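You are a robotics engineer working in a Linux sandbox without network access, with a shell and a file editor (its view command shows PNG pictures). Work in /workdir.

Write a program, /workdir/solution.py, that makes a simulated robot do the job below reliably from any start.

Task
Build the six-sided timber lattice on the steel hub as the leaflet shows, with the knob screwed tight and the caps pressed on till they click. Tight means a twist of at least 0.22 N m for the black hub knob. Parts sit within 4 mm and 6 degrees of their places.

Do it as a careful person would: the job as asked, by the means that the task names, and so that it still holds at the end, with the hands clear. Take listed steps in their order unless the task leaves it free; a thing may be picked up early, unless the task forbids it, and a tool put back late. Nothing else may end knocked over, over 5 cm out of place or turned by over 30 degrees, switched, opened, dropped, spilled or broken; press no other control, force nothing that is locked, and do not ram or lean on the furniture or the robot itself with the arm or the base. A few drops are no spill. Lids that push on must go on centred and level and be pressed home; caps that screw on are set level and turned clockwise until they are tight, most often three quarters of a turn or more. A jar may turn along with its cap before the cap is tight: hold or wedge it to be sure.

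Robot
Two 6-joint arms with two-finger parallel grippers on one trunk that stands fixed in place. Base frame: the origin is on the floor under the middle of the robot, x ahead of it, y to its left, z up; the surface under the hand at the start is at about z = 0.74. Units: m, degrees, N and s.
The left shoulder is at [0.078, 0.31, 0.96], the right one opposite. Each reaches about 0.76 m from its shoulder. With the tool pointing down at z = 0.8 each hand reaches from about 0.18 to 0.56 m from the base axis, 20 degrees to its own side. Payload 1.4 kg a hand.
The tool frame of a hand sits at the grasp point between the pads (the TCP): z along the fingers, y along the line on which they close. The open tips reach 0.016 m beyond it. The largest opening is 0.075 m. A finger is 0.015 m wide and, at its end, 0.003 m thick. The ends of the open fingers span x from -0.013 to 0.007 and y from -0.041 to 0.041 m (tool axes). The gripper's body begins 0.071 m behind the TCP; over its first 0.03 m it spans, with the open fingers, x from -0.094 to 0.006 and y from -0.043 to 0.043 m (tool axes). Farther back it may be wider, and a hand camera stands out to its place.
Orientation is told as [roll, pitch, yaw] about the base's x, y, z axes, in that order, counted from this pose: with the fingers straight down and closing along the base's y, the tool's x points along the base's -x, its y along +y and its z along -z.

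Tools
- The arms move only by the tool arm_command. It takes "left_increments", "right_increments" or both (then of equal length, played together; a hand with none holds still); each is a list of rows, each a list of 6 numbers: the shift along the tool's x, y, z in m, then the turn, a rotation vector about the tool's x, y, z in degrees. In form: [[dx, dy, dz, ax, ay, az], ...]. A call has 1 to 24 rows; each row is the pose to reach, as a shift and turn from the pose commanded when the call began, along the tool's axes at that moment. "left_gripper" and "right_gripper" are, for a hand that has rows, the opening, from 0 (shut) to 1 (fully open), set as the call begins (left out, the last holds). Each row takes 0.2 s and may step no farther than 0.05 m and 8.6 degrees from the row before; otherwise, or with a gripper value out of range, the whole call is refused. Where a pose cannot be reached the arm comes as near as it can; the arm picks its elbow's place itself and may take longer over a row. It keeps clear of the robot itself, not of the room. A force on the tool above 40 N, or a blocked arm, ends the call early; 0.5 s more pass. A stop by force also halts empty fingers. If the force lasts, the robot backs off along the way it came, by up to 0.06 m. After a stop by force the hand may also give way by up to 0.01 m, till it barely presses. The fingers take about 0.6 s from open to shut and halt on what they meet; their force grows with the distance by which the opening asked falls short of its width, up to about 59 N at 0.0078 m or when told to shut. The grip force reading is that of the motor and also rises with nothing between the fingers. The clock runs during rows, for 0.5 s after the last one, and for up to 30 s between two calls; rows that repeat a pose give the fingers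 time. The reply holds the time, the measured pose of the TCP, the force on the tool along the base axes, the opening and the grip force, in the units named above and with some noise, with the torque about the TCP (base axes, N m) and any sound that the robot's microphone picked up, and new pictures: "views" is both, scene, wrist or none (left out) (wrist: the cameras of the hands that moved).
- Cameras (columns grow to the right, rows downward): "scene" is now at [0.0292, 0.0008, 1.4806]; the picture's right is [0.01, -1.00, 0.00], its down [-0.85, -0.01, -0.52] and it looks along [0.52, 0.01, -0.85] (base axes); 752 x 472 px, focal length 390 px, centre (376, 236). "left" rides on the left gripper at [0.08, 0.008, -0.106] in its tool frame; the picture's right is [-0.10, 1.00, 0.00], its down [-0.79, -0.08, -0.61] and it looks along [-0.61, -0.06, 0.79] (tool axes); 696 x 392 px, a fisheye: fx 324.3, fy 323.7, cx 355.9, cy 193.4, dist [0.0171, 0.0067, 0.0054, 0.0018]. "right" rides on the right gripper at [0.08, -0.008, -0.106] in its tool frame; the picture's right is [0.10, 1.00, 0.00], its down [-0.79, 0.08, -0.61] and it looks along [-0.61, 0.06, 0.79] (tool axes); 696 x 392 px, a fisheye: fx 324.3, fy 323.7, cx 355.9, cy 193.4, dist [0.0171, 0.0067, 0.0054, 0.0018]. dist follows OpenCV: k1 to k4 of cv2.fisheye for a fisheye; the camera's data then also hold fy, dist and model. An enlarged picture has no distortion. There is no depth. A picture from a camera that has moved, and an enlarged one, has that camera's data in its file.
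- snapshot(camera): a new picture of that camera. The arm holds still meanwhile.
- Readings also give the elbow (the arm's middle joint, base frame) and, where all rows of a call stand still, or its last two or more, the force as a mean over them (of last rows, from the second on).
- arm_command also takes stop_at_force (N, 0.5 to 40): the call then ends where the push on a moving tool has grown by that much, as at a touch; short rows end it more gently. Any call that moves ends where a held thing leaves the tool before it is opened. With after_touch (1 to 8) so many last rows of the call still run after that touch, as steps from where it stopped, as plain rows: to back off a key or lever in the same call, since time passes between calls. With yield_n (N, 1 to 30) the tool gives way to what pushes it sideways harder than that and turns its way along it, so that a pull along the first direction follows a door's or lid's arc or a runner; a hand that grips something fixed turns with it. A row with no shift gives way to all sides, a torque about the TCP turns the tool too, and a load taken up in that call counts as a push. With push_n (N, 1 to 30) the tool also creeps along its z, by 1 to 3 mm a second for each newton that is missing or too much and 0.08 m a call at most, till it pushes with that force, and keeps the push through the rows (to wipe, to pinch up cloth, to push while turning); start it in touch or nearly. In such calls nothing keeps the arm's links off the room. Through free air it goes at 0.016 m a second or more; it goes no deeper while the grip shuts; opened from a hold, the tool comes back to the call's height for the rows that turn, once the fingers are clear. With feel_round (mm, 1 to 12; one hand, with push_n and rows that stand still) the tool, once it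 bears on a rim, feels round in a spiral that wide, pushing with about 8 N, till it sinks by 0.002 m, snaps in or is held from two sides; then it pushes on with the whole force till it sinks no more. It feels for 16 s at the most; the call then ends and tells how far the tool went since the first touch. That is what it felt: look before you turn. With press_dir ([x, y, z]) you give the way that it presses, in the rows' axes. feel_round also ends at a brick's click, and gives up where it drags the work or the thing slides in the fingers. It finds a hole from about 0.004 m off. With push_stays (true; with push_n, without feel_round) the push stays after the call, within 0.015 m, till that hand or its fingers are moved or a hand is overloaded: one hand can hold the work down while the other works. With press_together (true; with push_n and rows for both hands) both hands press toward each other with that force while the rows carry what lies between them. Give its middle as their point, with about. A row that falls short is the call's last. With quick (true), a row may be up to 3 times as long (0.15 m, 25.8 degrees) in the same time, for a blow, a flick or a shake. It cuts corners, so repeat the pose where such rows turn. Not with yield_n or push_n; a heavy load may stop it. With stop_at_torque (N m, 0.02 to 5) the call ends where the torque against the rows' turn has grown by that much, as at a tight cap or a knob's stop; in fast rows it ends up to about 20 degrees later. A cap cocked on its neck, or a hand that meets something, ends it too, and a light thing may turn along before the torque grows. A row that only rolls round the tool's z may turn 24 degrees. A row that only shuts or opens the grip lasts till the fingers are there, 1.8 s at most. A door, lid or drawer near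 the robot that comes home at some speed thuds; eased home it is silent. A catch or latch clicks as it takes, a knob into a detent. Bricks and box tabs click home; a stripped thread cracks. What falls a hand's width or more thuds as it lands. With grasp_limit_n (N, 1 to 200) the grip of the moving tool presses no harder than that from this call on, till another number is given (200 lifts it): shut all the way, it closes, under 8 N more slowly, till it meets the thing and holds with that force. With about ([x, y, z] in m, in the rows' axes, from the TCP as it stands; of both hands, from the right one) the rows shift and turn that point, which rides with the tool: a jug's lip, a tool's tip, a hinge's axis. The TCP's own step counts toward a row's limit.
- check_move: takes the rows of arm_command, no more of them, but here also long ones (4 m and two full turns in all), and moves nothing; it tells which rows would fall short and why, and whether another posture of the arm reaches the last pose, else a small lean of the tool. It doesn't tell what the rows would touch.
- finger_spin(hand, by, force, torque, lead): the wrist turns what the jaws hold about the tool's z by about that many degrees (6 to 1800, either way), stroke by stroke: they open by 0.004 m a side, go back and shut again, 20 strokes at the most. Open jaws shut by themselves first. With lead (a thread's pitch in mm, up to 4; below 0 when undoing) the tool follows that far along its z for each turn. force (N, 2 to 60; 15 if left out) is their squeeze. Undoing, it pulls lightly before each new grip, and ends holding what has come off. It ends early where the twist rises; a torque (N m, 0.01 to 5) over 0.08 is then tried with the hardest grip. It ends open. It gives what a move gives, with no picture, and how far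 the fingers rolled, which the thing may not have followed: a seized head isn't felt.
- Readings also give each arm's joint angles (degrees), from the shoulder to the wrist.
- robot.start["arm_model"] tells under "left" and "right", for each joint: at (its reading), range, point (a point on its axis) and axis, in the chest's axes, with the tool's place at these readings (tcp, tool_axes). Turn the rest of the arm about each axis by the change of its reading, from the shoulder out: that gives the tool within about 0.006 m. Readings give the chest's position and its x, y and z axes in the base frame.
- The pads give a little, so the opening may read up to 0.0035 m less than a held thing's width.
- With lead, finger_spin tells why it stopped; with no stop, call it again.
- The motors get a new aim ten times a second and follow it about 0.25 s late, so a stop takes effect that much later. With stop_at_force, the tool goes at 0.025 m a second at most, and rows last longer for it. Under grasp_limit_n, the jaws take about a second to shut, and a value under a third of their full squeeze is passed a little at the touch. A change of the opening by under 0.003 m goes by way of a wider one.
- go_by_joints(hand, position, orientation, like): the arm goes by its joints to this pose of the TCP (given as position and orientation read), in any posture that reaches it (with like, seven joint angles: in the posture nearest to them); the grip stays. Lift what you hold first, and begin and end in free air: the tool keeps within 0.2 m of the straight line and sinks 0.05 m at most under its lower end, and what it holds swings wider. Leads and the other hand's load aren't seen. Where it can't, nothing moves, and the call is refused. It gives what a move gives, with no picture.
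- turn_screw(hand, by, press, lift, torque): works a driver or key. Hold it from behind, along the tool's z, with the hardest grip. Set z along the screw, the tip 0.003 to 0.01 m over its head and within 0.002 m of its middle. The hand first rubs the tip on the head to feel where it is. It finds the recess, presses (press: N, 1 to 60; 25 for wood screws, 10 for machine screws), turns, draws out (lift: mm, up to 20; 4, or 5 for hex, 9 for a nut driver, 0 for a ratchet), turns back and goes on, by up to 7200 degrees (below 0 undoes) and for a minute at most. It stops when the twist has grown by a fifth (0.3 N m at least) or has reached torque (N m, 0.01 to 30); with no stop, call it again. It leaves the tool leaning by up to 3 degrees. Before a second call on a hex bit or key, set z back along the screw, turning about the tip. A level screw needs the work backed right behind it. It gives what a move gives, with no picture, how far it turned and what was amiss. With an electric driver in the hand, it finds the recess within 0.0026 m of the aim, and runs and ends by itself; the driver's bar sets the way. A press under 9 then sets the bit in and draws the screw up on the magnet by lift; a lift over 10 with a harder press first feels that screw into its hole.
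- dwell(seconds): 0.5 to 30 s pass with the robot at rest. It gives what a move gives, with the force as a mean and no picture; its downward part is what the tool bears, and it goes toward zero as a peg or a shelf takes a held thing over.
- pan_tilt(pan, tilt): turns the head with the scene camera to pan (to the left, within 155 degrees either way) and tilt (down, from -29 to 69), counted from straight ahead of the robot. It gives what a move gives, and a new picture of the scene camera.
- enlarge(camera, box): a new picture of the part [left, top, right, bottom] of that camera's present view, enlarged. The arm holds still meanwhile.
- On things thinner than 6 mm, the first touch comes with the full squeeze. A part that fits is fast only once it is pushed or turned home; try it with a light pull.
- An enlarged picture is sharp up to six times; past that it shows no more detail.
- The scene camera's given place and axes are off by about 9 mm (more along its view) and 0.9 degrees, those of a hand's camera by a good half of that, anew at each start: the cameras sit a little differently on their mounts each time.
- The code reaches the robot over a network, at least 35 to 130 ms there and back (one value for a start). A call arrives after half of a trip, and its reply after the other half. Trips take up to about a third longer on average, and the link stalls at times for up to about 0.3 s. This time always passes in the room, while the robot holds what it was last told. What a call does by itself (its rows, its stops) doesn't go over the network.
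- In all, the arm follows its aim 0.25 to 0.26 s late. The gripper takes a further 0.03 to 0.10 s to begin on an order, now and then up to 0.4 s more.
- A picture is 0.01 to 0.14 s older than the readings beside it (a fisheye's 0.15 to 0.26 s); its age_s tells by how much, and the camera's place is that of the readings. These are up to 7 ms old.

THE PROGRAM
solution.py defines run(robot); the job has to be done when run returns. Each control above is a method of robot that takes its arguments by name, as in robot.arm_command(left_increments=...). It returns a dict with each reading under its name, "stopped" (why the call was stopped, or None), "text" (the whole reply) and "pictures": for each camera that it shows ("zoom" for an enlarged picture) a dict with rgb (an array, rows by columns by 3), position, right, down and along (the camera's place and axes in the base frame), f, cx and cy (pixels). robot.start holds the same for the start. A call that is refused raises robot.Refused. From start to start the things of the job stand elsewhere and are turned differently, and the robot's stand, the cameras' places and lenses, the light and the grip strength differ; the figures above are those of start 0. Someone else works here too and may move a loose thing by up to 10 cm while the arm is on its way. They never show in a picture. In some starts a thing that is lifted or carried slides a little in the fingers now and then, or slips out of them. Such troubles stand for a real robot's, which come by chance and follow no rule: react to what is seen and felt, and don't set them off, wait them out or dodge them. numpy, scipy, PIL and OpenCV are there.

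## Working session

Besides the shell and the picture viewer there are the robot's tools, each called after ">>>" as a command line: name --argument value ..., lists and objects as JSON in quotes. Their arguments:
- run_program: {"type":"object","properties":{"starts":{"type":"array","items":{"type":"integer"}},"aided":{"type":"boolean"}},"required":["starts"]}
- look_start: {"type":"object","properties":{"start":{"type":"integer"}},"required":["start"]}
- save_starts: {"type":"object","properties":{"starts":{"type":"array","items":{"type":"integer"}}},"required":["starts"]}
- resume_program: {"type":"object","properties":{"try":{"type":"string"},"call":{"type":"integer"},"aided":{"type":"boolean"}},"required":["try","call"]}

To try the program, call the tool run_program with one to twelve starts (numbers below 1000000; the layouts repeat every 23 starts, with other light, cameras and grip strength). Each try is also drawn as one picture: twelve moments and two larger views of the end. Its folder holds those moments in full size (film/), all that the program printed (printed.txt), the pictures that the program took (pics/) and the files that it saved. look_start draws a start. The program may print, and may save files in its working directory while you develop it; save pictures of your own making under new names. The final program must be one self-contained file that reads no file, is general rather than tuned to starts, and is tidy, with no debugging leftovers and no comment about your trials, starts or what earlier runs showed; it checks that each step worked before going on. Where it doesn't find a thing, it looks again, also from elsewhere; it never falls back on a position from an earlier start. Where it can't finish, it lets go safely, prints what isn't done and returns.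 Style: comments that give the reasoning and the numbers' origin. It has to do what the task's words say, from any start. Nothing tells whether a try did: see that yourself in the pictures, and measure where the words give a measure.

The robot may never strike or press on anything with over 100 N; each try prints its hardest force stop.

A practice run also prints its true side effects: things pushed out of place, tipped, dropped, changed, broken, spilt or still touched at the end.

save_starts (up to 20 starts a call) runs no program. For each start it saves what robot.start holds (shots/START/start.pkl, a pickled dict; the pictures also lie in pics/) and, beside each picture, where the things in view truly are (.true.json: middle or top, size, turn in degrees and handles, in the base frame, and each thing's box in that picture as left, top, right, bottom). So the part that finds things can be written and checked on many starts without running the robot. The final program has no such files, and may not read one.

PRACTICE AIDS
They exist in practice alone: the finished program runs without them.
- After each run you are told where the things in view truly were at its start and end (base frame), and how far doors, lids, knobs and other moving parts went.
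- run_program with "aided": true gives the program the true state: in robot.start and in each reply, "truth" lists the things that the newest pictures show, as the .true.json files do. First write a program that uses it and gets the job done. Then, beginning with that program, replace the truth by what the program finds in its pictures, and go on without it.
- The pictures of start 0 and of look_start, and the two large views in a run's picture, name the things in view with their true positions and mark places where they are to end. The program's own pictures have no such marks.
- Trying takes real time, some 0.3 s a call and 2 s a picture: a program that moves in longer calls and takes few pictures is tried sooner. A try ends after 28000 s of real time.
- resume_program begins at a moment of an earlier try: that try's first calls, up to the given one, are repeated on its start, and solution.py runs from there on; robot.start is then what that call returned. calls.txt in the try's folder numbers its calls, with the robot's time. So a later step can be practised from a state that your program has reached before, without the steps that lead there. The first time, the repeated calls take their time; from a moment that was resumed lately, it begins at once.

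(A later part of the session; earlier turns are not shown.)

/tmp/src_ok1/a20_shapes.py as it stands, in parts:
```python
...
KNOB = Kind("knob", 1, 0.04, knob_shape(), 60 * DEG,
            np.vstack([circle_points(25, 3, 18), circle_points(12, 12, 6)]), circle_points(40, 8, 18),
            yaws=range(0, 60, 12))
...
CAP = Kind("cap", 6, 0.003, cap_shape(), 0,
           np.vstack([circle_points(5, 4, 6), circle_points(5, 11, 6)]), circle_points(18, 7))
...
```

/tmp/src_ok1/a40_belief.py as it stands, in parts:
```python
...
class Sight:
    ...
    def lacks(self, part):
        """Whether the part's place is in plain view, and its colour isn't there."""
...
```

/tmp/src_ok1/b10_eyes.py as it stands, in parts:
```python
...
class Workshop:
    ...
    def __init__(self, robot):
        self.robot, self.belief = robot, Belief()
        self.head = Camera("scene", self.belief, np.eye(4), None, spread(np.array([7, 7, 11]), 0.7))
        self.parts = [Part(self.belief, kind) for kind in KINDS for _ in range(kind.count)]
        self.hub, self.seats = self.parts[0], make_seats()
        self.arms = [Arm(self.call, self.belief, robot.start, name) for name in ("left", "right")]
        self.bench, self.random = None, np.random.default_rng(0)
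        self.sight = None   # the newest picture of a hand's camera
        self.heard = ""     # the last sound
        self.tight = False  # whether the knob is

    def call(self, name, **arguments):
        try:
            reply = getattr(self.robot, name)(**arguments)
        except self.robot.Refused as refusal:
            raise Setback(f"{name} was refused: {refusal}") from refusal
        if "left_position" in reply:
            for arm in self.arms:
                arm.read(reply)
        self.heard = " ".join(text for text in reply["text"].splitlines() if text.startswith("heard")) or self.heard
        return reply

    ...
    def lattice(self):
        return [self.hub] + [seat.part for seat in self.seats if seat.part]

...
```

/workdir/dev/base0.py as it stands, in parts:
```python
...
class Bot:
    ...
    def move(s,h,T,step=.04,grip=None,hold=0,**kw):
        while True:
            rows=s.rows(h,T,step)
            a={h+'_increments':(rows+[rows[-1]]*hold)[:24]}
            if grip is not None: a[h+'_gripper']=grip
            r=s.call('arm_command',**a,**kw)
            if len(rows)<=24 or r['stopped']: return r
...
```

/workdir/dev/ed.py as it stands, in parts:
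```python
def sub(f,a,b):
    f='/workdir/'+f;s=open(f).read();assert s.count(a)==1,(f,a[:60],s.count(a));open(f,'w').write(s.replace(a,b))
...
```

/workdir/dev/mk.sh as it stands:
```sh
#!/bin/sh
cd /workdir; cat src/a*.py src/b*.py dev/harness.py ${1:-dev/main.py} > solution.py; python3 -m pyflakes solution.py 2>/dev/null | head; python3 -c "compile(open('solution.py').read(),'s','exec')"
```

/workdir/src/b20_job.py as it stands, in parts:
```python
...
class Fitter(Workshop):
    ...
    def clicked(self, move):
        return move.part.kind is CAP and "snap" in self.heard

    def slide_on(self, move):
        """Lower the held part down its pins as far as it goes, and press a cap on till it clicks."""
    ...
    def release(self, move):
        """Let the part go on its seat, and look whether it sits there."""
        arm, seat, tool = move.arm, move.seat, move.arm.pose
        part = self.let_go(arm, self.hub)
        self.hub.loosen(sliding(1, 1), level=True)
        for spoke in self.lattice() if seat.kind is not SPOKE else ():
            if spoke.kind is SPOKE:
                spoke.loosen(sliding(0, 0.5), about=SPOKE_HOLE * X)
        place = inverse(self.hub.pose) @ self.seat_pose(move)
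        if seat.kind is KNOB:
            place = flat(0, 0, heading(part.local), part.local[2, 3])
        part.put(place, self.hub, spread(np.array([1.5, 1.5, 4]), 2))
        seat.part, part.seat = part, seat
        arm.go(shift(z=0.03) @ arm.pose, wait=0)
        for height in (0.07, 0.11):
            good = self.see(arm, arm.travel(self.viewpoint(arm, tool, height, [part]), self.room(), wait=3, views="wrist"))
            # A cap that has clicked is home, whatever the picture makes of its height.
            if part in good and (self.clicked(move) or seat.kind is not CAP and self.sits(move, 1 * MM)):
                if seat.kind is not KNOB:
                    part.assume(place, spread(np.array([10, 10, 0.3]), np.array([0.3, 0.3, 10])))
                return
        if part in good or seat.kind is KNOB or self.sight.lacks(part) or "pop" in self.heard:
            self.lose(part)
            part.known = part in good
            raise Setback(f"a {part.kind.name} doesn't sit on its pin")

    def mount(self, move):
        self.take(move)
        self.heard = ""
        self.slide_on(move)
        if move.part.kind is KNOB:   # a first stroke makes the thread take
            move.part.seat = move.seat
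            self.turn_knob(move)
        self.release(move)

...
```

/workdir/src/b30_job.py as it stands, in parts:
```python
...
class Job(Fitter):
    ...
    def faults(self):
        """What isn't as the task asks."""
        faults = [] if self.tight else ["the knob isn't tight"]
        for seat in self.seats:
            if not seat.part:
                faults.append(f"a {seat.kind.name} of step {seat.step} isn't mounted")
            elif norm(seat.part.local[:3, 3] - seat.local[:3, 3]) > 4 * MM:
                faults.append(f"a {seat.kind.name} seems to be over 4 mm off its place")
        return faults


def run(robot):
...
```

```bash
cd /workdir; sed -n 130,505p src/a80_grasps.py
```

```text
    """One thing done with one part: the action is the name of the Fitter's method for it."""

    def __init__(self, action, cost, arm, part, table, grasp, taken, put=None, seat=None, place=None):
        self.action, self.cost, self.arm, self.part = action, cost, arm, part
        self.seat, self.place = seat, place
        self.push = None   # of a sweep: the part to push, the lath's first place, its shift, the outcome
        self.setbacks = 0
        self.choice, self.width = (grasp, taken), table.widths[grasp]
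        self.grasp = part.kind.turns[taken] @ table.tools[grasp]               # the tool's pose on the part
        self.turn = np.eye(4) if put is None else put @ inverse(self.grasp)    # the part's pose on its seat or place


def cheapest(moves):
    return min(filter(None, moves), key=lambda move: move.cost, default=None)


class Planner:
    """Chooses the next move from what is known now."""

    EXTRA_MOVE = 6
    CLEARING = LATTICE_RADIUS + 30 * MM   # the lattice, and room for a finger beside it

    def __init__(self, arms, bench, parts, seats, site=None):
        self.arms, self.bench, self.seats, self.site = arms, bench, seats, site
        self.hub, self.bare = parts[0], not any(seat.part for seat in seats)
        self.loose = [part for part in parts[1:] if part.known and part.seat is None]
        self.room = Room(bench, arms, [part for part in parts if part.known])
        self.takes = {}

    @staticmethod
    def postures(arm, tools):
        """The cost of the arm's posture; it must also be able to lift the tool by 3 cm."""
        shape, tools = tools.shape[:-2], tools.reshape(-1, 4, 4)
        joints, room = arm.reach(tools)
        fit = np.flatnonzero(room > 2 * DEG)
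        costs = np.full(len(tools), np.inf)
        least = np.minimum(room[fit], arm.reach(shift(z=0.03) @ tools[fit])[1])
        costs[fit] = (3 * ramp(room[fit], 35 * DEG, 0) ** 2 + (joints[fit, 5] / (2 * np.pi / 3)) ** 2
                      + np.where(least < 0, np.inf, 6 * ramp(least, 10 * DEG, 0)))
        return costs.reshape(shape)

    def rate(self, arm, table, places, grasps, ignore=None):
        """For each place and grasp the least cost, and the turn of the part that has it. With
        ignore left out, only the arm's reach counts, not what is in the hand's way."""
        tools = places[:, None, None] @ table.kind.turns @ table.tools[grasps, None]
        costs = self.postures(arm, tools)
        fit = np.nonzero(np.isfinite(costs))
        if ignore is not None and len(fit[0]):
            widths = table.widths[grasps][fit[1]]
            gaps = np.min([self.room.hand_gaps(arm, shift(z=lift) @ tools[fit], widths + play, ignore)
                           for play, lift in ((0, 0), (2 * PLAY, 0), (2 * PLAY, 0.02))], 0)
            costs[fit] += np.where(gaps > 0, 4 * ramp(gaps, 10 * MM, 0) ** 2, np.inf)
        return costs.min(2), costs.argmin(2)

    def caught(self, part, places):
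        """Whether something over these places would keep the part from being lifted."""
        gaps = np.array([self.room.load_gaps(part.kind, shift(z=z) @ places, [part]) for z in np.arange(6) * 8 * MM])
        return gaps.min(0) < np.minimum(gaps[0], 0) - 2 * MM

    def taking(self, arm, part):
        """The grasps with which this arm can take the part where it lies: indices, costs, turns."""
        if (arm, part) not in self.takes:
            table = GRASPS[part.kind]
            costs, turns = self.rate(arm, table, part.pose[None], np.arange(len(table.tools)), [part])
            tools = part.kind.turns[turns[0]] @ table.tools
            for snagged in [grasp for other, grasp in part.snags if other is arm]:
                unlike = norm(tools[:, :3, 3] - snagged[:3, 3]) + 0.05 * norm(tools[:, :3, :3] - snagged[:3, :3]).max(1)
                costs += 3 * ramp(unlike, 0.04, 0)
            grasps = np.flatnonzero(np.isfinite(costs[0]) & ~self.caught(part, part.pose[None]))
            self.takes[arm, part] = grasps, (costs[0] + table.costs)[grasps], turns[0, grasps]
        return self.takes[arm, part]

    def seating(self, seats):
        """For each arm, seat and grasp, the cost and the turn at which the seat can be filled."""
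        table, places = GRASPS[seats[0].kind], self.site @ np.array([seat.local for seat in seats])
        size = len(self.arms), len(seats), len(table.tools)
        costs, turns = np.full(size, np.inf), np.zeros(size, int)
        # What lies loose in the lattice's place will be gone by then.
        ignore = [part for part in self.room.things if (self.in_the_way(part) if part in self.loose else not self.hub_in_place())]
        for k, arm in enumerate(self.arms):
            rated = self.rate(arm, table, places, np.flatnonzero(table.seating), ignore)
            costs[k][:, table.seating], turns[k][:, table.seating] = rated
        # A hard seat has to be filled all the same, so the best way to fill it costs 2 at most.
        return costs - np.clip((costs + table.costs).min((0, 2)) - 2, 0, 50)[:, None], turns

    def hub_in_place(self):
        return norm(self.hub.pose[:2, 3] - self.site[:2, 3]) < 1e-6

    def in_the_way(self, part, radius=CLEARING):
        return norm(apply(part.pose, part.kind.shape.points)[:, :2] - self.site[:2, 3]).min() < radius

    def nearest_site(self):
        """All pins must be over the bench when their caps are pressed on, and clear of the robot's plate."""
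        return max(self.bench.corners()[:, 0].min() + PIN_CIRCLE, 0.37)

    def cramped(self, sites):
        """The cost of these sites' nearness to the bench's edge and to the leaflet."""
        depth, between_ends = self.bench.behind_leaflet(sites[:, :2, 3])
        return 100 * (ramp(self.nearest_site() - sites[:, 0, 3], 0.001, 0.02) + ramp(np.maximum(-depth, -between_ends), 0.21, 0.15) ** 2)

    def choose_site(self):
        """Where to build: the arms should reach all seats, and few things should have to give way."""
        xs = self.nearest_site() + np.arange(0, 0.07, 0.015)
        sites = np.concatenate([[self.hub.pose], flat(*grid(xs, np.arange(-0.12, 0.121, 0.02), np.arange(0, 60, 10) * DEG), TABLE)])
        costs = self.EXTRA_MOVE * (np.arange(len(sites)) > 0) + self.cramped(sites)
        for part in self.loose:
            if part.kind is not SPOKE:
                distances = norm(apply(part.pose, part.kind.shape.points)[:, :2] - sites[:, None, :2, 3]).min(1)
                costs += self.EXTRA_MOVE * ramp(distances, self.CLEARING + 0.01, self.CLEARING - 0.005)
        for seat in self.seats:
            table = GRASPS[seat.kind]
            grasps = np.flatnonzero(table.seating & (table.costs < 2))
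            side = np.sign(np.median([part.pose[1, 3] for part in self.loose if part.kind is seat.kind] or [0]))
            costs += np.min([(self.rate(arm, table, sites @ seat.local, grasps)[0] + table.costs[grasps]).min(1)
                             + self.EXTRA_MOVE * (arm.side == -side) for arm in self.arms], 0).clip(0, 50)
        # The fewer of the ways round the knob a hand can reach, the more strokes it needs.
        knob = sites[:, None] @ shift(z=SPOKE_HEIGHT) @ spin(np.arange(24) * 15 * DEG) @ GRASPS[KNOB].tools[0]
        strokes = [(arm.reach(knob.reshape(-1, 4, 4))[1] > 8 * DEG).reshape(len(sites), -1).sum(1) for arm in self.arms]
        return sites[np.argmin(costs + self.EXTRA_MOVE * ramp(np.max(strokes, 0), 12, 4))]

    def to_seat(self, seats):
        """The best direct move onto one of the seats that are due, of a plan that fills them all."""
        parts = [part for part in self.loose if part.kind is seats[0].kind]
        moves = {}
        for arm, seat_costs, seat_turns in zip(self.arms, *self.seating(seats)):
            for row, part in enumerate(parts):
                grasps, costs, turns = self.taking(arm, part)
                for column, seat in enumerate(seats if len(grasps) else ()):
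                    total = costs + seat_costs[column, grasps]
                    best, known = total.argmin(), moves.get((row, column))
                    if total[best] < (known.cost if known else 2 * self.EXTRA_MOVE):
                        put = part.kind.turns[seat_turns[column, grasps[best]]] @ GRASPS[part.kind].tools[grasps[best]]
                        moves[row, column] = Move("mount", total[best], arm, part, GRASPS[part.kind], grasps[best], turns[best],
                                                  put, seat=seat)
        table = np.outer(np.ones(len(parts)), [self.EXTRA_MOVE * (4 if seat.step == seats[0].step else 2) for seat in seats])
        for pair, move in moves.items():
            table[pair] = move.cost
        planned = [moves[pair] for pair in zip(*linear_sum_assignment(table)) if pair in moves]
        due = [move for move in planned if move.seat.step == seats[0].step and self.room.load_gaps(
            move.part.kind, (self.site @ move.seat.local)[None], set(self.room.things) - set(self.loose) | {move.part}) > 5 * MM]
        return min(due, key=lambda move: move.cost - 10 * self.in_the_way(move.part), default=None)

    def to_place(self, part, places, bonus=0.0, rolled=None):
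        """The best move of a part to one of these places on the bench, each with its own extra cost."""
        table, extra, moves = GRASPS[part.kind], bonus + np.zeros(len(places)), []
        puts = rolled or table
        for arm in self.arms:
            grasps, costs, turns = self.taking(arm, part)
            costs = costs + (rolled.costs[grasps] if rolled else 0)
            keep = np.argsort(costs)[:min(24, np.isfinite(costs).sum())]
            if not len(keep) or not len(places):
                continue
            grasps, costs, turns = grasps[keep], costs[keep], turns[keep]
            hopeful = np.argsort(extra + (costs + self.rate(arm, puts, places, grasps)[0]).min(1))[:12]
            put_costs, put_turns = self.rate(arm, puts, places[hopeful], grasps, [part])
            total = extra[hopeful, None] + costs + put_costs
            row, column = np.unravel_index(total.argmin(), total.shape)
            if np.isfinite(total[row, column]):
                put = part.kind.turns[put_turns[row, column]] @ puts.tools[grasps[column]]
                moves.append(Move("carry", total[row, column], arm, part, table, grasps[column], turns[column], put,
                                  place=places[hopeful[row]]))
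        return cheapest(moves)

    def prospects(self, kind, places, wishes, ignore=None):
        """For each place and wish, the least cost of taking a part from there for that wish.
        The wishes are given as what they cost with each arm (first axis) and grasp (last axis)."""
        result = np.full((len(places), wishes.shape[1]), 3.0 * self.EXTRA_MOVE)
        for arm, costs in zip(self.arms, wishes):
            grasps = np.flatnonzero(costs.min(0) < self.EXTRA_MOVE)
            if len(grasps) and len(places):
                taking = self.rate(arm, GRASPS[kind], places, grasps, ignore)[0]
                result = np.minimum(result, (taking[:, None] + costs[:, grasps]).min(2))
        return result

    def on_bench(self, kind, places):
        """Whether these places are well on the bench, and in the head's view."""
        points = apply(places, kind.shape.points)[..., :2]
        return (self.bench.inside(points).min(1) > 15 * MM) & self.bench.in_view(places[:, :2, 3], self.bench.eye())

    def aside(self, part, must=None, shun=None):
        """A move to a free place outside the lattice's, from where the part can go straight to most
        seats of its kind, and surely fulfil the wish must. Around shun, a tool's pose, there has to
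        be room for the hand. A tipped part is rolled toward upright, or else put where it can be."""
        kind, random = part.kind, np.random.default_rng(len(self.loose) + len(part.snags))
        places = flat(*random.uniform((0.22, -0.65, 0), (0.65, 0.65, 2 * np.pi), (2500, 3)).T, TABLE)
        outside = norm(apply(places, kind.shape.points)[..., :2] - self.site[:2, 3]).min(1) > self.CLEARING + 8 * MM
        places = places[outside & self.on_bench(kind, places)]
        gaps = self.room.load_gaps(kind, places, [part])
        places, gaps = places[gaps > 12 * MM][:400], gaps[gaps > 12 * MM][:400]
        seats = [seat for seat in self.seats if seat.kind is kind.upright and seat.part is None]
        costs = self.prospects(kind.upright, places, self.seating(seats)[0] + GRASPS[kind.upright].costs).mean(1)
        costs += 4 * ramp(gaps, Room.FAR, 12 * MM) + 3 * norm(places[:, :2, 3] - part.pose[:2, 3])
        if shun is not None:
            costs += 20 * ramp(norm(places[:, :2, 3] - shun[:2, 3]), 0.3, 0.2)
        if kind in ROLLED:
            move = self.to_place(part, places, costs, ROLLED[kind])
            if move:
                return move
            must = np.tile(ROLLED[kind].costs, (2, 1))
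        if must is not None and np.isfinite(must.min()):
            # What is in the hand's way takes long to work out, so that is done for the likeliest places only.
            wish = must[:, None] - must.min()
            prospects = self.prospects(kind, places, wish)[:, 0] + 2
            likely = np.argsort(costs + 3 * prospects)[:40]
            prospects[likely] = self.prospects(kind, places[likely], wish, [part])[:, 0]
            costs += 3 * prospects
            # If one move doesn't bring it to a place that will do, it should bring it nearer to one.
            hopeless = prospects >= 3 * self.EXTRA_MOVE
            if hopeless.all():
                return None
            costs += 30 * hopeless * norm(places[:, :2, 3] - places[costs.argmin(), :2, 3])
        return self.to_place(part, places, costs)

    def put_away(self, move):
        """A move to the bench for the part that is in the hand for that move."""
        for arm in self.arms:
            grasps, turns = np.array([move.choice] * (arm is move.arm), int).reshape(-1, 2).T
            self.takes[arm, move.part] = grasps, np.zeros(len(grasps)), turns
        return self.aside(move.part)

    def make_way(self, part):
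        """A move of what keeps the hand from taking or raking this part."""
        tables = [tables[part.kind] for tables in (GRASPS, RAKES) if part.kind in tables]
        for table, arm in itertools.product(tables, self.arms):
            costs, turns = self.rate(arm, table, part.pose[None], np.arange(len(table.tools)), self.loose)
            best = np.argmin(costs[0] + table.costs)
            tool = part.pose @ part.kind.turns[turns[0, best]] @ table.tools[best]
            for other in self.loose if np.isfinite(costs[0, best]) else ():
                gap = Room(self.bench, self.arms, [other]).hand_gaps(arm, tool[None], table.widths[best] + 2 * PLAY)[0]
                move = other is not part and gap < 3 * MM and self.aside(other, shun=tool)
                if move:
                    return move
        return None

    def rake(self, part):
        """A pull that brings a bar nearer; the move's place is where the bar should come to."""
        moves = []
        for arm in self.arms if part.kind in RAKES else ():
            table = RAKES[part.kind]
            grasps = np.arange(len(table.tools))
            costs, turns = self.rate(arm, table, part.pose[None], grasps, [])
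            for way, length in itertools.product((0, 0.5, -0.5), (0.07, 0.04)):
                place = shift(*apply(spin(way), length * unit((arm.linkage.base - part.pose[:3, 3]) * (1, 1, 0)))) @ part.pose
                total = costs[0] + table.costs + abs(way) - 50 * length
                total += 8 * ramp(self.room.load_gaps(part.kind, place[None], [part])[0], 10 * MM, -5 * MM)
                # The fingers must be behind the bar, as seen along the pull.
                sides = (part.kind.turns[turns[0]] @ table.tools)[:, 1, 3] * (inverse(part.pose) @ place)[1, 3]
                total[sides >= 0] = np.inf
                if np.isfinite(total.min()):
                    best = total.argmin()
                    moves.append(Move("rake", total[best], arm, part, table, best, turns[0, best], place=place))
        return cheapest(moves)

    def beyond(self, part):
        """Whether no hand could take the part but at full stretch, even with the other loose ones gone."""
        table = GRASPS[part.kind]
        return all(norm(part.pose[:2, 3] - arm.linkage.base[:2]) > 0.5 for arm in self.arms) and all(
            self.rate(arm, table, part.pose[None], np.arange(len(table.tools)), self.loose)[0].min() > 7 for arm in self.arms)

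    def leeway(self, kind, places):
        """The most room, in degrees, that an arm's joints have at any grasp of a part in these places."""
        tools = (places[:, None, None] @ kind.turns[:, None] @ GRASPS[kind].tools).reshape(-1, 4, 4)
        return np.max([arm.reach(tools)[1].reshape(len(places), -1).max(1) for arm in self.arms], 0) / DEG

    def shoves(self, part):
        """Ways to draw a part nearer with a hanging lath: its first places, its shifts, the outcomes and their costs."""
        points, starts, blades = apply(part.pose, part.kind.shape.points), [], []
        for arm, angle, lean in itertools.product(self.arms, np.arange(-45, 46, 15) * DEG, np.arange(10, 41, 10) * DEG):
            dx, dy = arm.linkage.base[:2] - part.pose[:2, 3]
            frame = flat(0, 0, np.arctan2(dy, dx) + angle - 90 * DEG, TABLE)   # its y is the way of the pull
            x, y, z = apply(inverse(frame), points).T
            # The lath's end stands on the bench, and its top leans over the part.
            hanging = pose(turn(-lean * X) @ np.c_[UP, X, Y]) @ shift(LATH_END, 0, -LATH_HEIGHT)
            for offset in np.unique(np.linspace(0.5, -0.5, 7) * max(np.ptp(x) - 0.04, 0)) + (x.min() + x.max()) / 2:
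                starts.append(frame @ shift(offset, (y - z * np.tan(lean))[abs(x - offset) < LATH_SIDE + 0.01].min() - 0.015))
                blades.append(starts[-1] @ hanging)
        starts, blades = np.array(starts), np.array(blades)
        # With the lath, no hand reaches farther than 0.87 m from the arm's foot.
        near = np.min([norm(starts[:, :2, 3] - arm.linkage.base[:2]) for arm in self.arms], 0) < 0.87
        free = np.repeat(np.flatnonzero(near & (self.room.load_gaps(LATH, blades) > 5 * MM)), 3)
        if not len(free):
            return [[]] * 4
        starts, blades, lengths = starts[free], blades[free], np.resize((0.08, 0.13, 0.18), len(free))
        ways, ends = lengths[:, None] * starts[:, :3, 1], shoved(part, starts, lengths)
        gains = np.minimum(self.leeway(part.kind, ends), 40) - self.leeway(part.kind, part.pose[None])
        # Other loose parts may be pushed along, but not the laths, one of which goes back to its place.
        soft = [other for other in self.loose if other.kind is not LATH] + [part]
        hard, easy = (np.min([self.room.load_gaps(part.kind, shift(*(-back * ways.T)) @ ends, ignore) for back in (0, 0.25)], 0)
                      for ignore in (soft, [part]))
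        good = (gains > 4) & (hard > 15 * MM) & self.on_bench(part.kind, ends)
        return blades[good], ways[good], ends[good], (4 * ramp(easy, 0.02, 0) - gains / 4 + 10 * lengths)[good]

    def sweep(self, part):
        """A pull with a lath, held by its end, for a part that is out of reach; or a move of a lath to where it can be taken so."""
        helpers, table = [other for other in self.loose if other.kind is LATH and other is not part], GRASPS[LATH]
        blades, ways, ends, costs = self.shoves(part)
        must, pushes = np.full((2, len(table.tools)), np.inf), {}
        for (k, arm), grasp in itertools.product(enumerate(self.arms), np.flatnonzero(table.tools[:, 0, 3] > 0.055)):
            if len(blades):
                rated, turns = self.rate(arm, table, blades, [grasp], [])
                totals = costs + rated[:, 0]
                for row in np.argsort(totals)[:min(12, np.isfinite(totals).sum())]:
                    blade = blades[row] @ LATH.turns[turns[row, 0]]
                    tools = shift(*np.outer(ways[row], np.linspace(0, 1, 9))) @ blade @ table.tools[grasp]
                    if arm.reach(tools)[1].min() > 2 * DEG and self.room.hand_gaps(arm, tools, table.widths[grasp], [part]).min() > 3 * MM:
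                        must[k, grasp], pushes[arm, grasp] = totals[row], (blade, ways[row], ends[row])
                        break
        moves = []
        for (k, arm), helper in itertools.product(enumerate(self.arms), helpers if pushes else ()):
            for grasp, cost, taken in zip(*self.taking(arm, helper)):
                if cost - table.costs[grasp] + must[k, grasp] < must.min() + 2 * self.EXTRA_MOVE:
                    moves.append(Move("sweep", cost + must[k, grasp], arm, helper, table, grasp, taken, place=helper.pose))
                    blade, way, end = pushes[arm, grasp]
                    moves[-1].push = part, blade @ inverse(LATH.turns[taken]), way, end
        return cheapest(moves) or cheapest(self.aside(helper, must) for helper in (helpers if pushes else ()))

    def drag(self, way):
        """A slide of the whole lattice along the bench, by its knob or else by the stud."""
        handle = next(seat.part for seat in self.seats if seat.kind is KNOB) or self.hub
        table, place, moves = GRASPS[handle.kind], shift(*way) @ handle.pose, []
        for arm, taken in itertools.product(self.arms, range(len(handle.kind.turns))):
            tools = np.array([handle.pose, place])[:, None] @ handle.kind.turns[taken] @ table.tools
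            costs = self.postures(arm, tools).sum(0) + table.costs
            costs[self.room.hand_gaps(arm, tools[0], table.widths + 2 * PLAY, [handle]) < 0] = np.inf
            if np.isfinite(costs.min()):
                moves.append(Move("drag", costs.min(), arm, handle, table, costs.argmin(), taken, place=place))
        return cheapest(moves)

    def uncover(self, part):
        """A drag of the lattice off a part that has fallen under it."""
        if self.bare or not self.in_the_way(part):
            return None
        angles, lengths = grid(np.arange(24) * 15 * DEG, (0.02, 0.035, 0.05, 0.07))
        ways, table = np.c_[np.cos(angles), np.sin(angles), 0 * angles] * lengths[:, None], GRASPS[part.kind]
        # Against the lattice, it is as if the part went the other way.
        passing = [shift(*(-share * ways.T)) @ part.pose for share in np.linspace(0, 1, 6)]
        gaps = np.array([self.room.load_gaps(part.kind, places, self.loose) for places in passing])
        costs = np.min([self.rate(arm, table, passing[-1], np.arange(len(table.tools)), self.loose)[0] + table.costs
                        for arm in self.arms], 0).min(1).clip(0, 50)
        costs += 50 * self.caught(part, passing[-1]) + 10 * (gaps.min(0) < np.minimum(gaps[0], 0) - MM) + 40 * lengths
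        return self.drag(ways[np.argmin(costs + self.cramped(shift(*ways.T) @ self.site) / 5)])

    def next_move(self):
        """The move that is due, or None if the hand can't take any of the parts that are."""
        seats = [seat for seat in self.seats if seat.part is None]
        seats = [seat for seat in seats if seat.kind is seats[0].kind]
        fallen = sorted((part for part in self.loose if part.perched or part.kind in ROLLED), key=lambda part: -part.pose[2, 3])
        blocking = [part for part in self.loose if self.in_the_way(part)]
        # Parts that are due can go straight to their seats, if only the hub gets to its place.
        if self.hub_in_place():
            blocking = [part for part in blocking if part.kind is not seats[0].kind]
        elif self.bare:
            blocking = [part for part in blocking if part.kind is not SPOKE or self.in_the_way(part, HUB_RADIUS + 15 * MM)]
        for part in fallen + blocking:
            move = self.aside(part) or self.rake(part) or self.make_way(part) or self.uncover(part)
            if move:
                return move
        if not self.hub_in_place():
            move = self.to_place(self.hub, self.site[None]) if self.bare else self.drag((self.site - self.hub.pose)[:2, 3])
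            return move or self.make_way(self.hub)
        # What is out of reach is fetched early, while there are laths to do it with.
        for part in filter(self.beyond, self.loose):
            move = self.rake(part) or self.sweep(part)
            if move:
                return move
        move = self.to_seat(seats)
        if move:
            return move
        parts = [part for part in self.loose if part.kind is seats[0].kind]
        parts = [part for part in parts if self.in_the_way(part)] or parts
        must = self.seating([seat for seat in seats if seat.step == seats[0].step])[0].min(1) + GRASPS[seats[0].kind].costs
        for way_out in (lambda part: self.aside(part, must), self.rake, self.make_way, self.uncover, self.sweep):
            move = cheapest(map(way_out, parts))
            if move:
                return move
        return None
```

```bash
cd /workdir; cat > /tmp/e2.py <<'EOF'
from ed import *
f='src/b10_eyes.py'
sub(f,'''        self.heard = ""     # the last sound
''','''        self.clicks = 0     # the caps heard to snap on, less those heard to pop off
''')
sub(f,'''        self.heard = " ".join(text for text in reply["text"].splitlines() if text.startswith("heard")) or self.heard
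''','''        for text in reply["text"].splitlines():
            if text.startswith("heard"):
                self.clicks += text.count("snap") - text.count("pop")
''')
f='src/b20_job.py'
sub(f,'''        return move.part.kind is CAP and "snap" in self.heard
''','''        return move.part.kind is CAP and self.clicks > move.clicks
''')
sub(f,'''        if part in good or seat.kind is KNOB or self.sight.lacks(part) or "pop" in self.heard:
''','''        popped = seat.kind is CAP and not self.clicked(move)
        if part in good or seat.kind is KNOB or popped or self.sight.lacks(part):
''')
sub(f,'''        self.heard = ""
        self.slide_on(move)
''','''        move.clicks = self.clicks
        self.slide_on(move)
''')
sub('src/a80_grasps.py','''        self.setbacks = 0
''','''        self.setbacks = 0
        self.clicks = np.inf   # of a mount: how many had been heard when the part was in the hand
''')
sub('src/b30_job.py','''                faults.append(f"a {seat.kind.name} seems to be over 4 mm off its place")
''','''                faults.append(f"a {seat.kind.name} seems to be over 4 mm off its place")
        if self.clicks < sum(part.kind is CAP for part in self.lattice()):
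            faults.append("a cap was heard to pop off")
''')
EOF
PYTHONPATH=$PYTHONPATH:dev python3 /tmp/e2.py; grep -n "heard" src/*.py dev/*.py | cut -c1-150; sed -n 140,384p src/a40_belief.py
```

```text
src/a80_grasps.py:137:        self.clicks = np.inf   # of a mount: how many had been heard when the part was in the hand
src/b10_eyes.py:17:        self.clicks = 0     # the caps heard to snap on, less those heard to pop off
src/b10_eyes.py:29:            if text.startswith("heard"):
src/b30_job.py:130:            faults.append("a cap was heard to pop off")
dev/ev.py:13:    if 'END' in l or 'stops so far' in l and 'stopped' not in l and 'heard' not in l: continue
dev/ev.py:14:    if not full and re.search(r' see | press | off \[| knob z|heard: snap|> arm_command .*stopped',l): continue
dev/fake.py:18:                if a.held and a.held.kind is CAP and _G.get('pr'): r['text']='heard: snap'
dev/knobtest.py:13:            print(' '.join(out),'F',A.force,job.heard)
dev/m1.py:15:            job.heard=''
dev/m1.py:17:            print(f,'F %.1f dz %.1f'%(A.force[2],(A.pose-T)[2,3]*1e3),job.heard,tr(at))
dev/m1.py:18:            if "pop" in job.heard or (A.pose-T)[2,3]>.006: A.relax();A.go(shift(z=.003)@T);[(setattr(job,"heard",""),A.press(T,g,views="w
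    def bodies(self, x):
        """The shape and pose of all that may hide something."""
        shapes = {thing: thing.kind.shape for thing in self.things} | self.screens
        return {frame: (shape, frame.locate(x)[0]) for frame, shape in shapes.items()}

    def outlines(self, things, x):
        camera, bodies = self.camera.locate(x)[0], self.bodies(x)
        return {thing: Outline(self.picture, camera, thing.kind, thing.locate(x)[0],
                               [body for other, body in bodies.items() if other is not thing])
                for thing in things}

    def lacks(self, part):
        """Whether the part's place is in plain view, and its colour isn't there."""
        camera, points = self.camera.pose, apply(part.pose, part.kind.core)
        seen = apply(inverse(camera), points)
        pixels = self.picture.project(seen)
        clear = (seen[:, 2] > 0.02) & self.picture.inside(pixels)
        for other, (shape, place) in self.bodies(self.belief.x).items():
            if other is not part:
                clear &= ~shape.hides(apply(inverse(place), camera[:3, 3]), apply(inverse(place), points), 2 * MM)
        return clear.mean() > 0.3 and self.picture.sample(self.picture.tone(part.kind, 0.5), pixels[None, clear]).mean() < 0.4

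    def visible(self, things):
        """The outlines of those things of which enough should show for a fit."""
        camera = inverse(self.camera.pose)
        ahead = [thing for thing in things if (camera @ thing.pose)[2, 3] > 0]
        return {thing: o for thing, o in self.outlines(ahead, self.belief.x).items() if len(o) >= 20 and o.share > 0.2}

    def follow(self, outlines, x):
        """Bring the outlines up to this state; tell each thing's twist against the camera."""
        camera, camera_J = self.camera.locate(x)
        rates = []
        for thing, outline in outlines.items():
            place, J = thing.locate(x)
            outline.follow(camera, place)
            rates.append(J - camera_J)
        return rates

    def doubts(self, flow, root):
        """The main ways (columns) in which the state may be off so that it shows in the pixels."""
        _, sizes, ways = np.linalg.svd(flow @ root / np.sqrt(len(flow)), full_matrices=False)
        return root @ ways[:min(9, (sizes > 0.35).sum())].T, norm(sizes)

    def search(self, outlines):
        """A state under which the outlines lie within a pixel or two of where they belong."""
        values, vectors = np.linalg.eigh(self.belief.P)
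        root, x = vectors * np.sqrt(np.maximum(values, 0)), self.belief.x
        for coarse in (True, True, False):
            rates = self.follow(outlines, x)
            ways, doubt = self.doubts(np.vstack([o.across @ J for o, J in zip(outlines.values(), rates)]), root)
            if coarse and doubt > 4:
                x = x + ways @ self.by_colour(outlines, [J @ ways for J in rates], doubt)
                root = root * max(0.2, 3 / doubt)
            elif not coarse and ways.size:
                x = x + ways @ self.by_edges(outlines, [J @ ways for J in rates], doubt)
        return x

    def by_colour(self, outlines, rates, doubt):
        """Slide the rims until each thing's colour is inside of them and not outside."""
        rims = []
        for outline, rate in zip(outlines.values(), rates):
            rim = np.flatnonzero(outline.rim)
            rim = rim[::1 + len(rim) * len(outlines) // 200]
            if len(rim):
                rims.append((outline, rim, (outline.flow[rim] @ rate).reshape(-1, rate.shape[1]).T))

        def score(tries, reach):
            total = np.zeros(len(tries))
            for outline, rim, flow in rims:
                width = min(reach, 8 * outline.scale)   # no part is thinner than 16 mm, as seen
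                pixels = outline.pixel[rim] + (tries @ flow).reshape(len(tries), -1, 2)
                tone, step = self.picture.tone(outline.kind, reach * 0.6), width * outline.normal[rim]
                total += (self.picture.sample(tone, pixels - step) - self.picture.sample(tone, pixels + step)).mean(1)
            return total / max(len(rims), 1)

        return climb(score, rates[0].shape[1], np.geomspace(np.clip(doubt / 2.5, 2.5, 12), 2, 5), self.random)

    def by_edges(self, outlines, rates, doubt):
        """Slide the outlines until most of their points lie on edges."""
        reach = int(np.clip(3.5 * doubt, 4, 16))
        every = 1 + sum(map(len, outlines.values())) // 400
        likeness = np.vstack([outline.contrast(reach)[1] for outline in outlines.values()])[::every]
        across = np.vstack([o.across @ rate for o, rate in zip(outlines.values(), rates)])[::every]
        weight = np.concatenate([outline.weight for outline in outlines.values()])[::every]
        likeness = np.pad(likeness, ((0, 0), (1, 1)), constant_values=0.1)

        def score(tries, blur):
            columns = np.clip(np.rint(tries @ across.T).astype(int) + reach + 1, 0, 2 * reach + 2)
            smooth = ndimage.gaussian_filter1d(likeness, blur, axis=1, mode="nearest")
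            return smooth[np.arange(len(weight)), columns] @ weight / weight.sum()

        return climb(score, across.shape[1], (1.2, 0.8, 0.4), self.random)

    def refine(self, outlines, x, reaches):
        """Pull the outlines onto their edges; tell the state and its covariance."""
        for reach in reaches:
            for step in range(2):
                rates = self.follow(outlines, x)
                H, g = np.zeros((6 * len(rates),) * 2), np.zeros(6 * len(rates))
                for k, (thing, outline) in enumerate(outlines.items()):
                    if step == 0:
                        outline.match(round(reach * max(1, outline.scale / 3)))
                    own_H, own_g = outline.evidence(reach / 2 * max(1, outline.scale / 3))
                    # Lens and model are good to 0.15 % of the distance and 0.2 degrees, no more.
                    place = thing.locate(x)[0]
                    distance = norm(place[:3, 3] - self.camera.locate(x)[0][:3, 3])
                    floor = twist(place) * spread(1.5 * distance, 0.2)
                    damping = np.linalg.inv(np.eye(6) + own_H @ floor @ floor.T)
                    rows = slice(6 * k, 6 * k + 6)
                    H[rows, rows], g[rows] = damping @ own_H, damping @ own_g
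                x, P = self.belief.solve(np.vstack(rates), H, g, x)
        self.follow(outlines, x)
        return x, P

    def trial(self, things):
        """Fit these together, and tell the state, its covariance and the outlines that fit."""
        outlines = {thing: o for thing, o in self.outlines(things, self.belief.x).items() if len(o) >= 10}
        if not outlines:
            return self.belief.x, self.belief.P, {}
        x = self.search(outlines)
        outlines = {thing: o for thing, o in self.outlines(things, x).items() if len(o) >= 10}
        for reaches in ((3, 2.5, 2), (2,), (2,)):
            if not outlines:
                break
            x, P = self.refine(outlines, x, reaches)
            for thing, outline in outlines.items():
                outline.judge(thing.locate(x)[0])
            good = {thing: outline for thing, outline in outlines.items() if outline.quality >= self.GOOD}
            if len(good) == len(outlines):
                return x, P, good
            outlines = good
        return self.belief.x, self.belief.P, {}

    def fit(self, things, least=1):
        """Fit these together; if at least so many fit, believe it and tell which."""
        x, P, good = self.trial(things)
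        if len(good) < least:
            return {}
        self.belief.x, self.belief.P = x, P
        return good

    def track(self, things, frame, sigmas, least=1, level=True):
        """Fit these, granting that frame has moved by the first of sigmas that makes them fit."""
        for sigma in sigmas:
            frame.loosen(np.zeros(6))
            before = self.belief.P.copy()
            frame.loosen(sigma, level)
            good = self.fit(things, least)
            if good:
                return good
            self.belief.P = before
        return {}

    def adopt(self, part, place, sigma, blur):
        """Forget where a part was, and take it to lie where this picture shows it, to within blur."""
        part.put(place, None, sigma)
        belief = self.belief
        camera, camera_J = self.camera.locate(belief.x)
        J = np.linalg.solve(twist(shift(*place[:3, 3])), part.locate(belief.x)[1] - camera_J)[:3]
        ray = unit(place[:3, 3] - camera[:3, 3])
        belief.x, belief.P = belief.solve(J, (np.eye(3) - np.outer(ray, ray)) / blur ** 2, np.zeros(3), belief.x)

    def guesses(self, part, place):
        """The ways in which a part that was spotted there may lie: kind, and the arguments of adopt."""
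        eye = self.camera.pose[:3, 3]
        for kind in part.kind.lies if part.strayed else [part.kind]:
            for way in kind.ways:
                angle = 0 if not kind.period else 12 if kind is CAP_ON_SIDE else 5
                if place[2, 3] == TABLE:   # colour alone places a thing to some 3 mm
                    yield kind, place @ way, sliding(100, angle), 3 * MM
                    continue
                for height in TABLE + np.array([8, 26, 44]) * MM:
                    slid = (eye - place[:3, 3]) * (height - place[2, 3]) / (eye[2] - place[2, 3])
                    yield kind, shift(*slid) @ place @ way, spread(np.array([100, 100, 9]), np.array([10, 10, angle])), 5 * MM

    def borne(self, part, x):
        """Whether the part would rest on something in this state, rather than float or stick in it."""
        place = part.locate(x)[0]
        points, core = apply(place, part.kind.shape.points), apply(place, part.kind.core)
        gaps = [points[:, 2].min() - TABLE]
        for thing in self.things:
            to_thing = inverse(thing.locate(x)[0])
            gaps.append(thing.kind.shape.gap(apply(to_thing, points)).min())
            if np.mean(thing.kind.shape.gap(apply(to_thing, core)) < 0) > 0.3:
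                return False
        return gaps[0] > -6 * MM and min(gaps) < 10 * MM

    def identify(self, part, place):
        """Fit a part that was spotted there, in each way that it may lie; tell if one fits."""
        belief, upright, fits = self.belief, part.kind, []
        before = belief.x, belief.P, part.anchor
        # A part that leans on another half fits as a flat one, so a flat one has to fit well.
        least = 0.7 if part.strayed and place[2, 3] == TABLE else self.GOOD
        for part.kind, *guess in list(self.guesses(part, place)):
            belief.x, belief.P = before[0].copy(), before[1].copy()
            self.adopt(part, *guess)
            x, P, good = self.trial([part])
            if good and good[part].quality >= least and self.borne(part, x):
                fits.append((good[part].quality + good[part].detail, (x, P, part.anchor), part.kind))
        _, (belief.x, belief.P, part.anchor), part.kind = max(fits, key=lambda fit: fit[0], default=(0, before, upright))
        part.known = bool(fits)
        return part.known

    def spot(self, kind, allowed, count, height):
        """Up to count level places at that height where the kind's colour fills its shape and ends round it."""
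        picture, camera = self.picture, self.camera.pose
        tone = picture.tone(kind, 0.5).copy()

        def erase(shape, place):
            for corners in shape.corners:
                seen = apply(inverse(camera) @ place, corners)
                if seen[:, 2].min() > 0.01:
                    rim = cv2.convexHull(np.rint(picture.project(seen)).astype(np.int32))
                    cv2.fillConvexPoly(tone, rim, 0)
                    cv2.polylines(tone, [rim], True, 0, 2)

        def score(places):
            pixels = picture.project(apply(inverse(camera) @ flat(*places.T, height), np.vstack([kind.core, kind.hem])))
            tones = picture.sample(tone, pixels) * picture.inside(pixels, 0)
            return tones[:, :len(kind.core)].mean(1) - tones[:, len(kind.core):].mean(1)

        # Above the bench, a part may lie in front of the known ones, but not show against its own colour.
        for frame, (shape, place) in self.bodies(self.belief.x).items():
            if height == TABLE or frame in self.screens or frame.kind.name in (kind.name, HUB.name * (kind is KNOB)):
                erase(shape, place)
        seeds = picture.ground(camera, np.argwhere(tone > 0.5)[:, ::-1], height + kind.core[:, 2].mean())[:, :2]
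        seeds = np.unique(np.rint(seeds[allowed(seeds, camera)] / (5 * MM)), axis=0) * 5 * MM
        yaws = np.arange(0, np.pi, 7.5 * DEG) if kind.period >= np.pi else np.zeros(1)
        places, found = np.c_[np.repeat(seeds, len(yaws), 0), np.tile(yaws, len(seeds))], []
        while len(found) < count and len(places):
            scores = score(places)
            best, steps = places[scores.argmax()], np.array([3 * MM, 3 * MM, 4 * DEG * (len(yaws) > 1)])
            if scores.max() < 0.35:
                break
            tries = best + self.random.standard_normal((400, 3)) * steps
            found.append(flat(*tries[np.argsort(-score(tries))[:20]].mean(0), height))
            erase(kind.shape, found[-1])
            places = places[(scores > 0.15) & (norm(places[:, :2] - best[:2]) > 15 * MM)]
        return found


def sliding(distance, angle):
    """The spread (mm, degrees) of something that stays flat on what it lies on."""
    return spread(np.array([distance, distance, 0]), np.array([0, 0, angle]))
```

```bash
cd /workdir; sed -i 's/,job.heard)/)/' dev/knobtest.py; sh dev/mk.sh; cd dev; python3 names.py ../solution.py; OMP_NUM_THREADS=1 timeout 500 python3 t_plan.py a 3,3 2>&1 | tail -8 | cut -c1-250; cat fake.py | head -50
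```

```text
attrs? ['Refused', '__self__', '_reconstructor', 'as_matrix', 'as_rotvec', 'basename', 'default_rng', 'equations', 'format_exc', 'from_euler', 'from_matrix', 'getrusage', 'head_hues', 'ru_maxrss', 'suppress']
unused? ['carry', 'mount', 'persistent_id', 'persistent_load', 'reducer_override', 'rel', 'run', 'screw']
3,3 [38 10] 24 t5+22/2 lL>2 lL>2 lL>4/36 hL>0 sL1 sL0 sL1 sL1 sL2/36 sL>6 sL0 kR2 lL0 lR1 lL1 lR0 lL0 lR0 cL1 cL1 cL1 cL1 cL1 cL2
from st import *
import random
from st import _G
class Fake:
    class Refused(Exception): pass
    def __init__(s,job,p): s.job=job;s.start=start(0);s.cmd={a.name:a.reading for a in job.arms};s.op={a.name:a.opening for a in job.arms};s.t=0;s.p=p;s.turned=0
    def arm_command(s,**k):
        r={'stopped':None,'text':'','time':s.t,'pictures':{}}
        for a in s.job.arms:
            h=a.name;rows=k.get(h+'_increments');T=a.reading
            if rows:
                assert len(rows)<=24;s.t+=.5+.2*len(rows)
                s.cmd[h]=a.command@stepped(np.array(rows[-1])*spread(1000,1));T=s.cmd[h]
                if _G.get('tw') is not None or _G.get('pr'): T=_G.get('want',T)
                if h+'_gripper' in k: s.op[h]=k[h+'_gripper']*.075 or (s.job.move.width if s.job.move and s.op[h]>0 else 0)
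                if a.held and not a.held.seat and random.random()<s.p:
                    r['stopped']='fake';s.op[h]*=random.random()<.5
                if a.held and a.held.kind is CAP and _G.get('pr'): r['text']='heard: snap'
            j=np.zeros(7);j[a.linkage.used]=a.linkage.angles(T)/DEG
            r.update({h+'_joint angles':j,h+'_orientation':Rotation.from_matrix(T[:3,:3]@FINGERS_DOWN).as_euler('xyz',degrees=True),h+'_position':T[:3,3],h+'_opening':s.op[h],h+'_wrist_force':np.zeros(3),h+'_torque':np.array([0,0,.4])})
        return r
_aim=Arm.aim
def aim(s,reading,lead=0.,push=0.): _G['want']=reading;return _aim(s,reading,lead,push)
Arm.aim=aim
_pr=Arm.press
def press(s,*a,**k):
    _G['pr']=1
    try: return _pr(s,*a,**k)
    finally: _G['pr']=0
Arm.press=press
class S0:
    def lacks(s,p): return False
def see(self,arm,reply=None):
    self.sight=S0()
    k=self.parts[7]
    if k.seat and k.parent is self.hub: k.anchor=shift(z=-.6*MM)@k.anchor
    return {p:1 for p in self.known()}
Workshop.see=see
def survey(self):
    for a in self.arms: self.park(a)
    for p in self.missing(): p.put(flat(*p.pose[:2,3],heading(p.pose),TABLE),None);p.known=True
    return []
Workshop.survey=survey
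dump=lambda *a:None
import lib;lib.dump=dump
def main(s,p):
    B,arms,parts,bench=offline_state(s);R=FakeRobot();R.start=start(s);job=Job(R)
    job.belief.x,job.belief.P=B.x,B.P;bench.camera=job.head;job.bench=bench
    for a,b in zip(job.parts,parts): a.anchor=b.anchor;a.known=True
    for a in job.arms: a.calibrated=True
```

View /workdir/runs/026_start33/film.png

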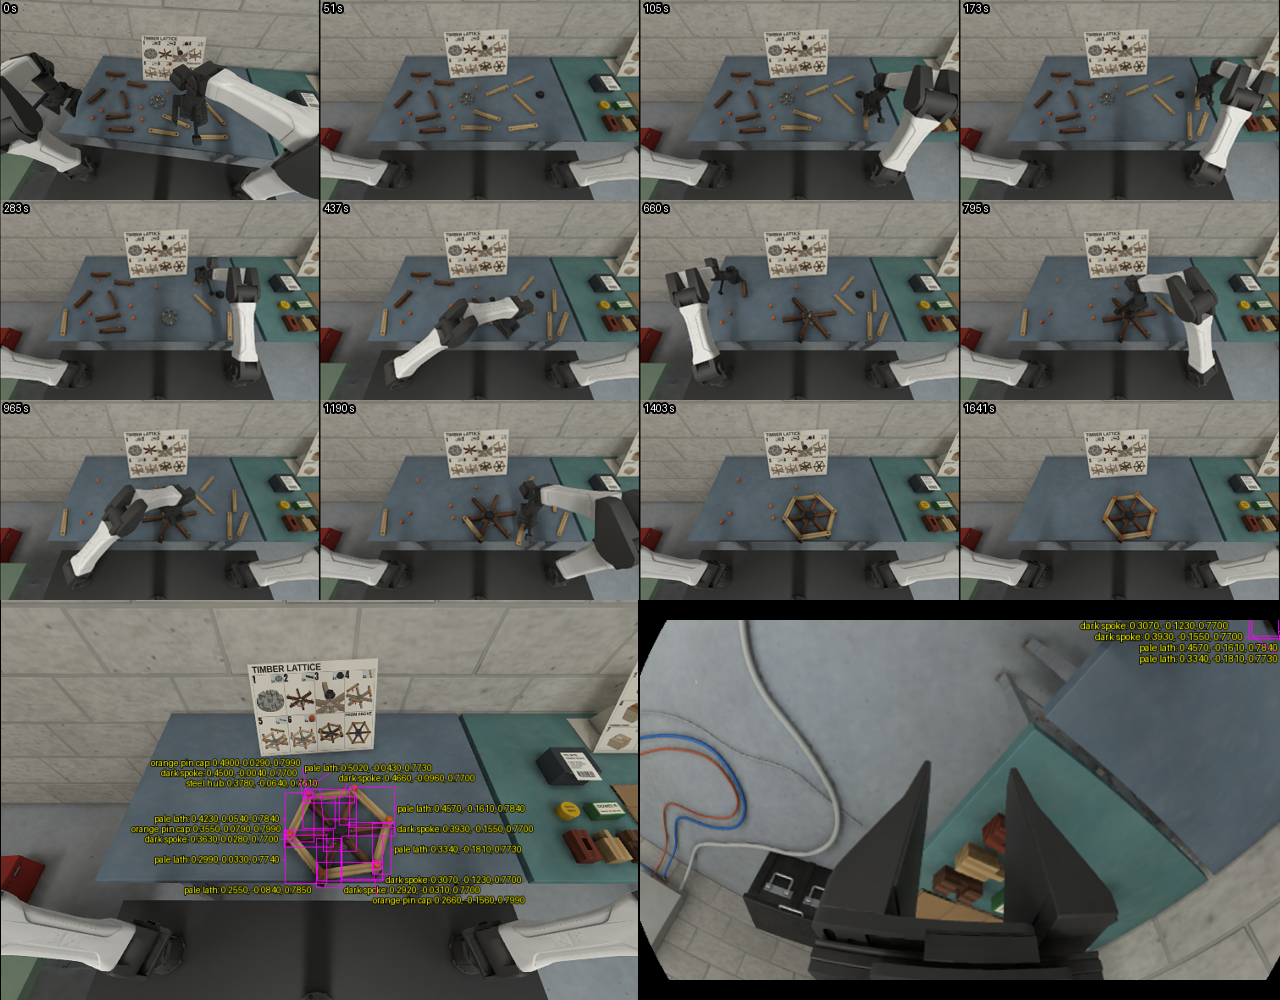

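```bash
cd /workdir; ls runs/026_start33 | grep -v -E "^s[0-9]|state" ; ls runs/026_start33/film; ls start0 start0/pics
```

```text
calls.txt
film
film.png
log.txt
pics
printed.txt
solution.py
00_0s.png
01_51s.png
02_105s.png
03_173s.png
04_283s.png
05_437s.png
06_660s.png
07_795s.png
08_965s.png
09_1190s.png
10_1403s.png
11_1641s.png
start0:
pics

start0/pics:
000_left.json
000_left.png
000_right.json
000_right.png
000_scene.json
000_scene.png
```

```bash
cd /workdir/dev; tail -12 fake.py; cat st.py | head -20; (OMP_NUM_THREADS=1 timeout 570 python3 fake.py 1 0 > /tmp/f1.txt 2>&1 &); OMP_NUM_THREADS=1 timeout 560 python3 fake.py 3 0.01 > /tmp/f2.txt 2>&1; sleep 5; grep -c . /tmp/f1.txt /tmp/f2.txt; tail -n 4 /tmp/f1.txt /tmp/f2.txt | cut -c1-250; grep -h -E "Error|HOOKERR|SETBACK" /tmp/f1.txt /tmp/f2.txt | cut -c1-200 | head -20
```

```text
Workshop.survey=survey
dump=lambda *a:None
import lib;lib.dump=dump
def main(s,p):
    B,arms,parts,bench=offline_state(s);R=FakeRobot();R.start=start(s);job=Job(R)
    job.belief.x,job.belief.P=B.x,B.P;bench.camera=job.head;job.bench=bench
    for a,b in zip(job.parts,parts): a.anchor=b.anchor;a.known=True
    for a in job.arms: a.calibrated=True
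    job.robot=Fake(job,p);whole(job)
if __name__ in('__main__','lib'):
    import st;st.dump=dump
    random.seed(1);main(int(sys.argv[1]),float(sys.argv[2]))
from lib import *
__name__='lib'
for _f in sorted(glob.glob('/workdir/src/b*.py'))+['/workdir/dev/harness.py']: exec(compile(open(_f).read(),_f,'exec'))
import lib
lib.__dict__.update({k:v for k,v in globals().items() if k not in lib.__dict__ and not k.startswith('__')})
class FakeRobot: start=start(0)
_G['robot']=FakeRobot()
/tmp/f1.txt:858
/tmp/f2.txt:826
==> /tmp/f1.txt <==
[685] END cap 2 [ -0.0  -1.7   0.0   0.0   0.0 150.0] [358.0  94.8 791.0]
[685] END cap 3 [  -0.0   -1.7    0.0    0.0    0.0 -165.0] [245.6   3.2 791.0]
[685] END cap 4 [-0.0 -1.7  0.0  0.0  0.0 15.0] [ 268.8 -140.0  791.0]
[685] END cap 5 [-0.0 -1.7  0.0 -0.0  0.0 -0.0] [ 404.3 -191.5  791.0]

==> /tmp/f2.txt <==
[634] END lath 2 [ -1.5   0.0  -0.0   0.0   0.0 179.3] [262.8 122.7 767.5]
[634] END lath 4 [ -1.5   0.0  -0.0  -0.0  -0.0 179.3] [427.8 -19.0 767.5]
[634] END lath 1 [-1.5  0.0  0.0 -0.0  0.0 -0.7] [344.6 218.0 778.1]
[634] END lath 3 [ -1.5   0.0   0.0   0.0   0.0 179.3] [304.4   4.3 778.1]
[152] SETBACK the spoke can't be brought over its place
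[179] SETBACK the spoke can't be brought over its place
[233] SETBACK the spoke can't be brought over its place
[260] SETBACK the spoke can't be brought over its place
[314] SETBACK the spoke can't be brought over its place
[341] SETBACK the spoke can't be brought over its place
[35] SETBACK the left arm was stopped: fake
[156] SETBACK the left arm was stopped: fake
[392] SETBACK the left arm was stopped: fake
```

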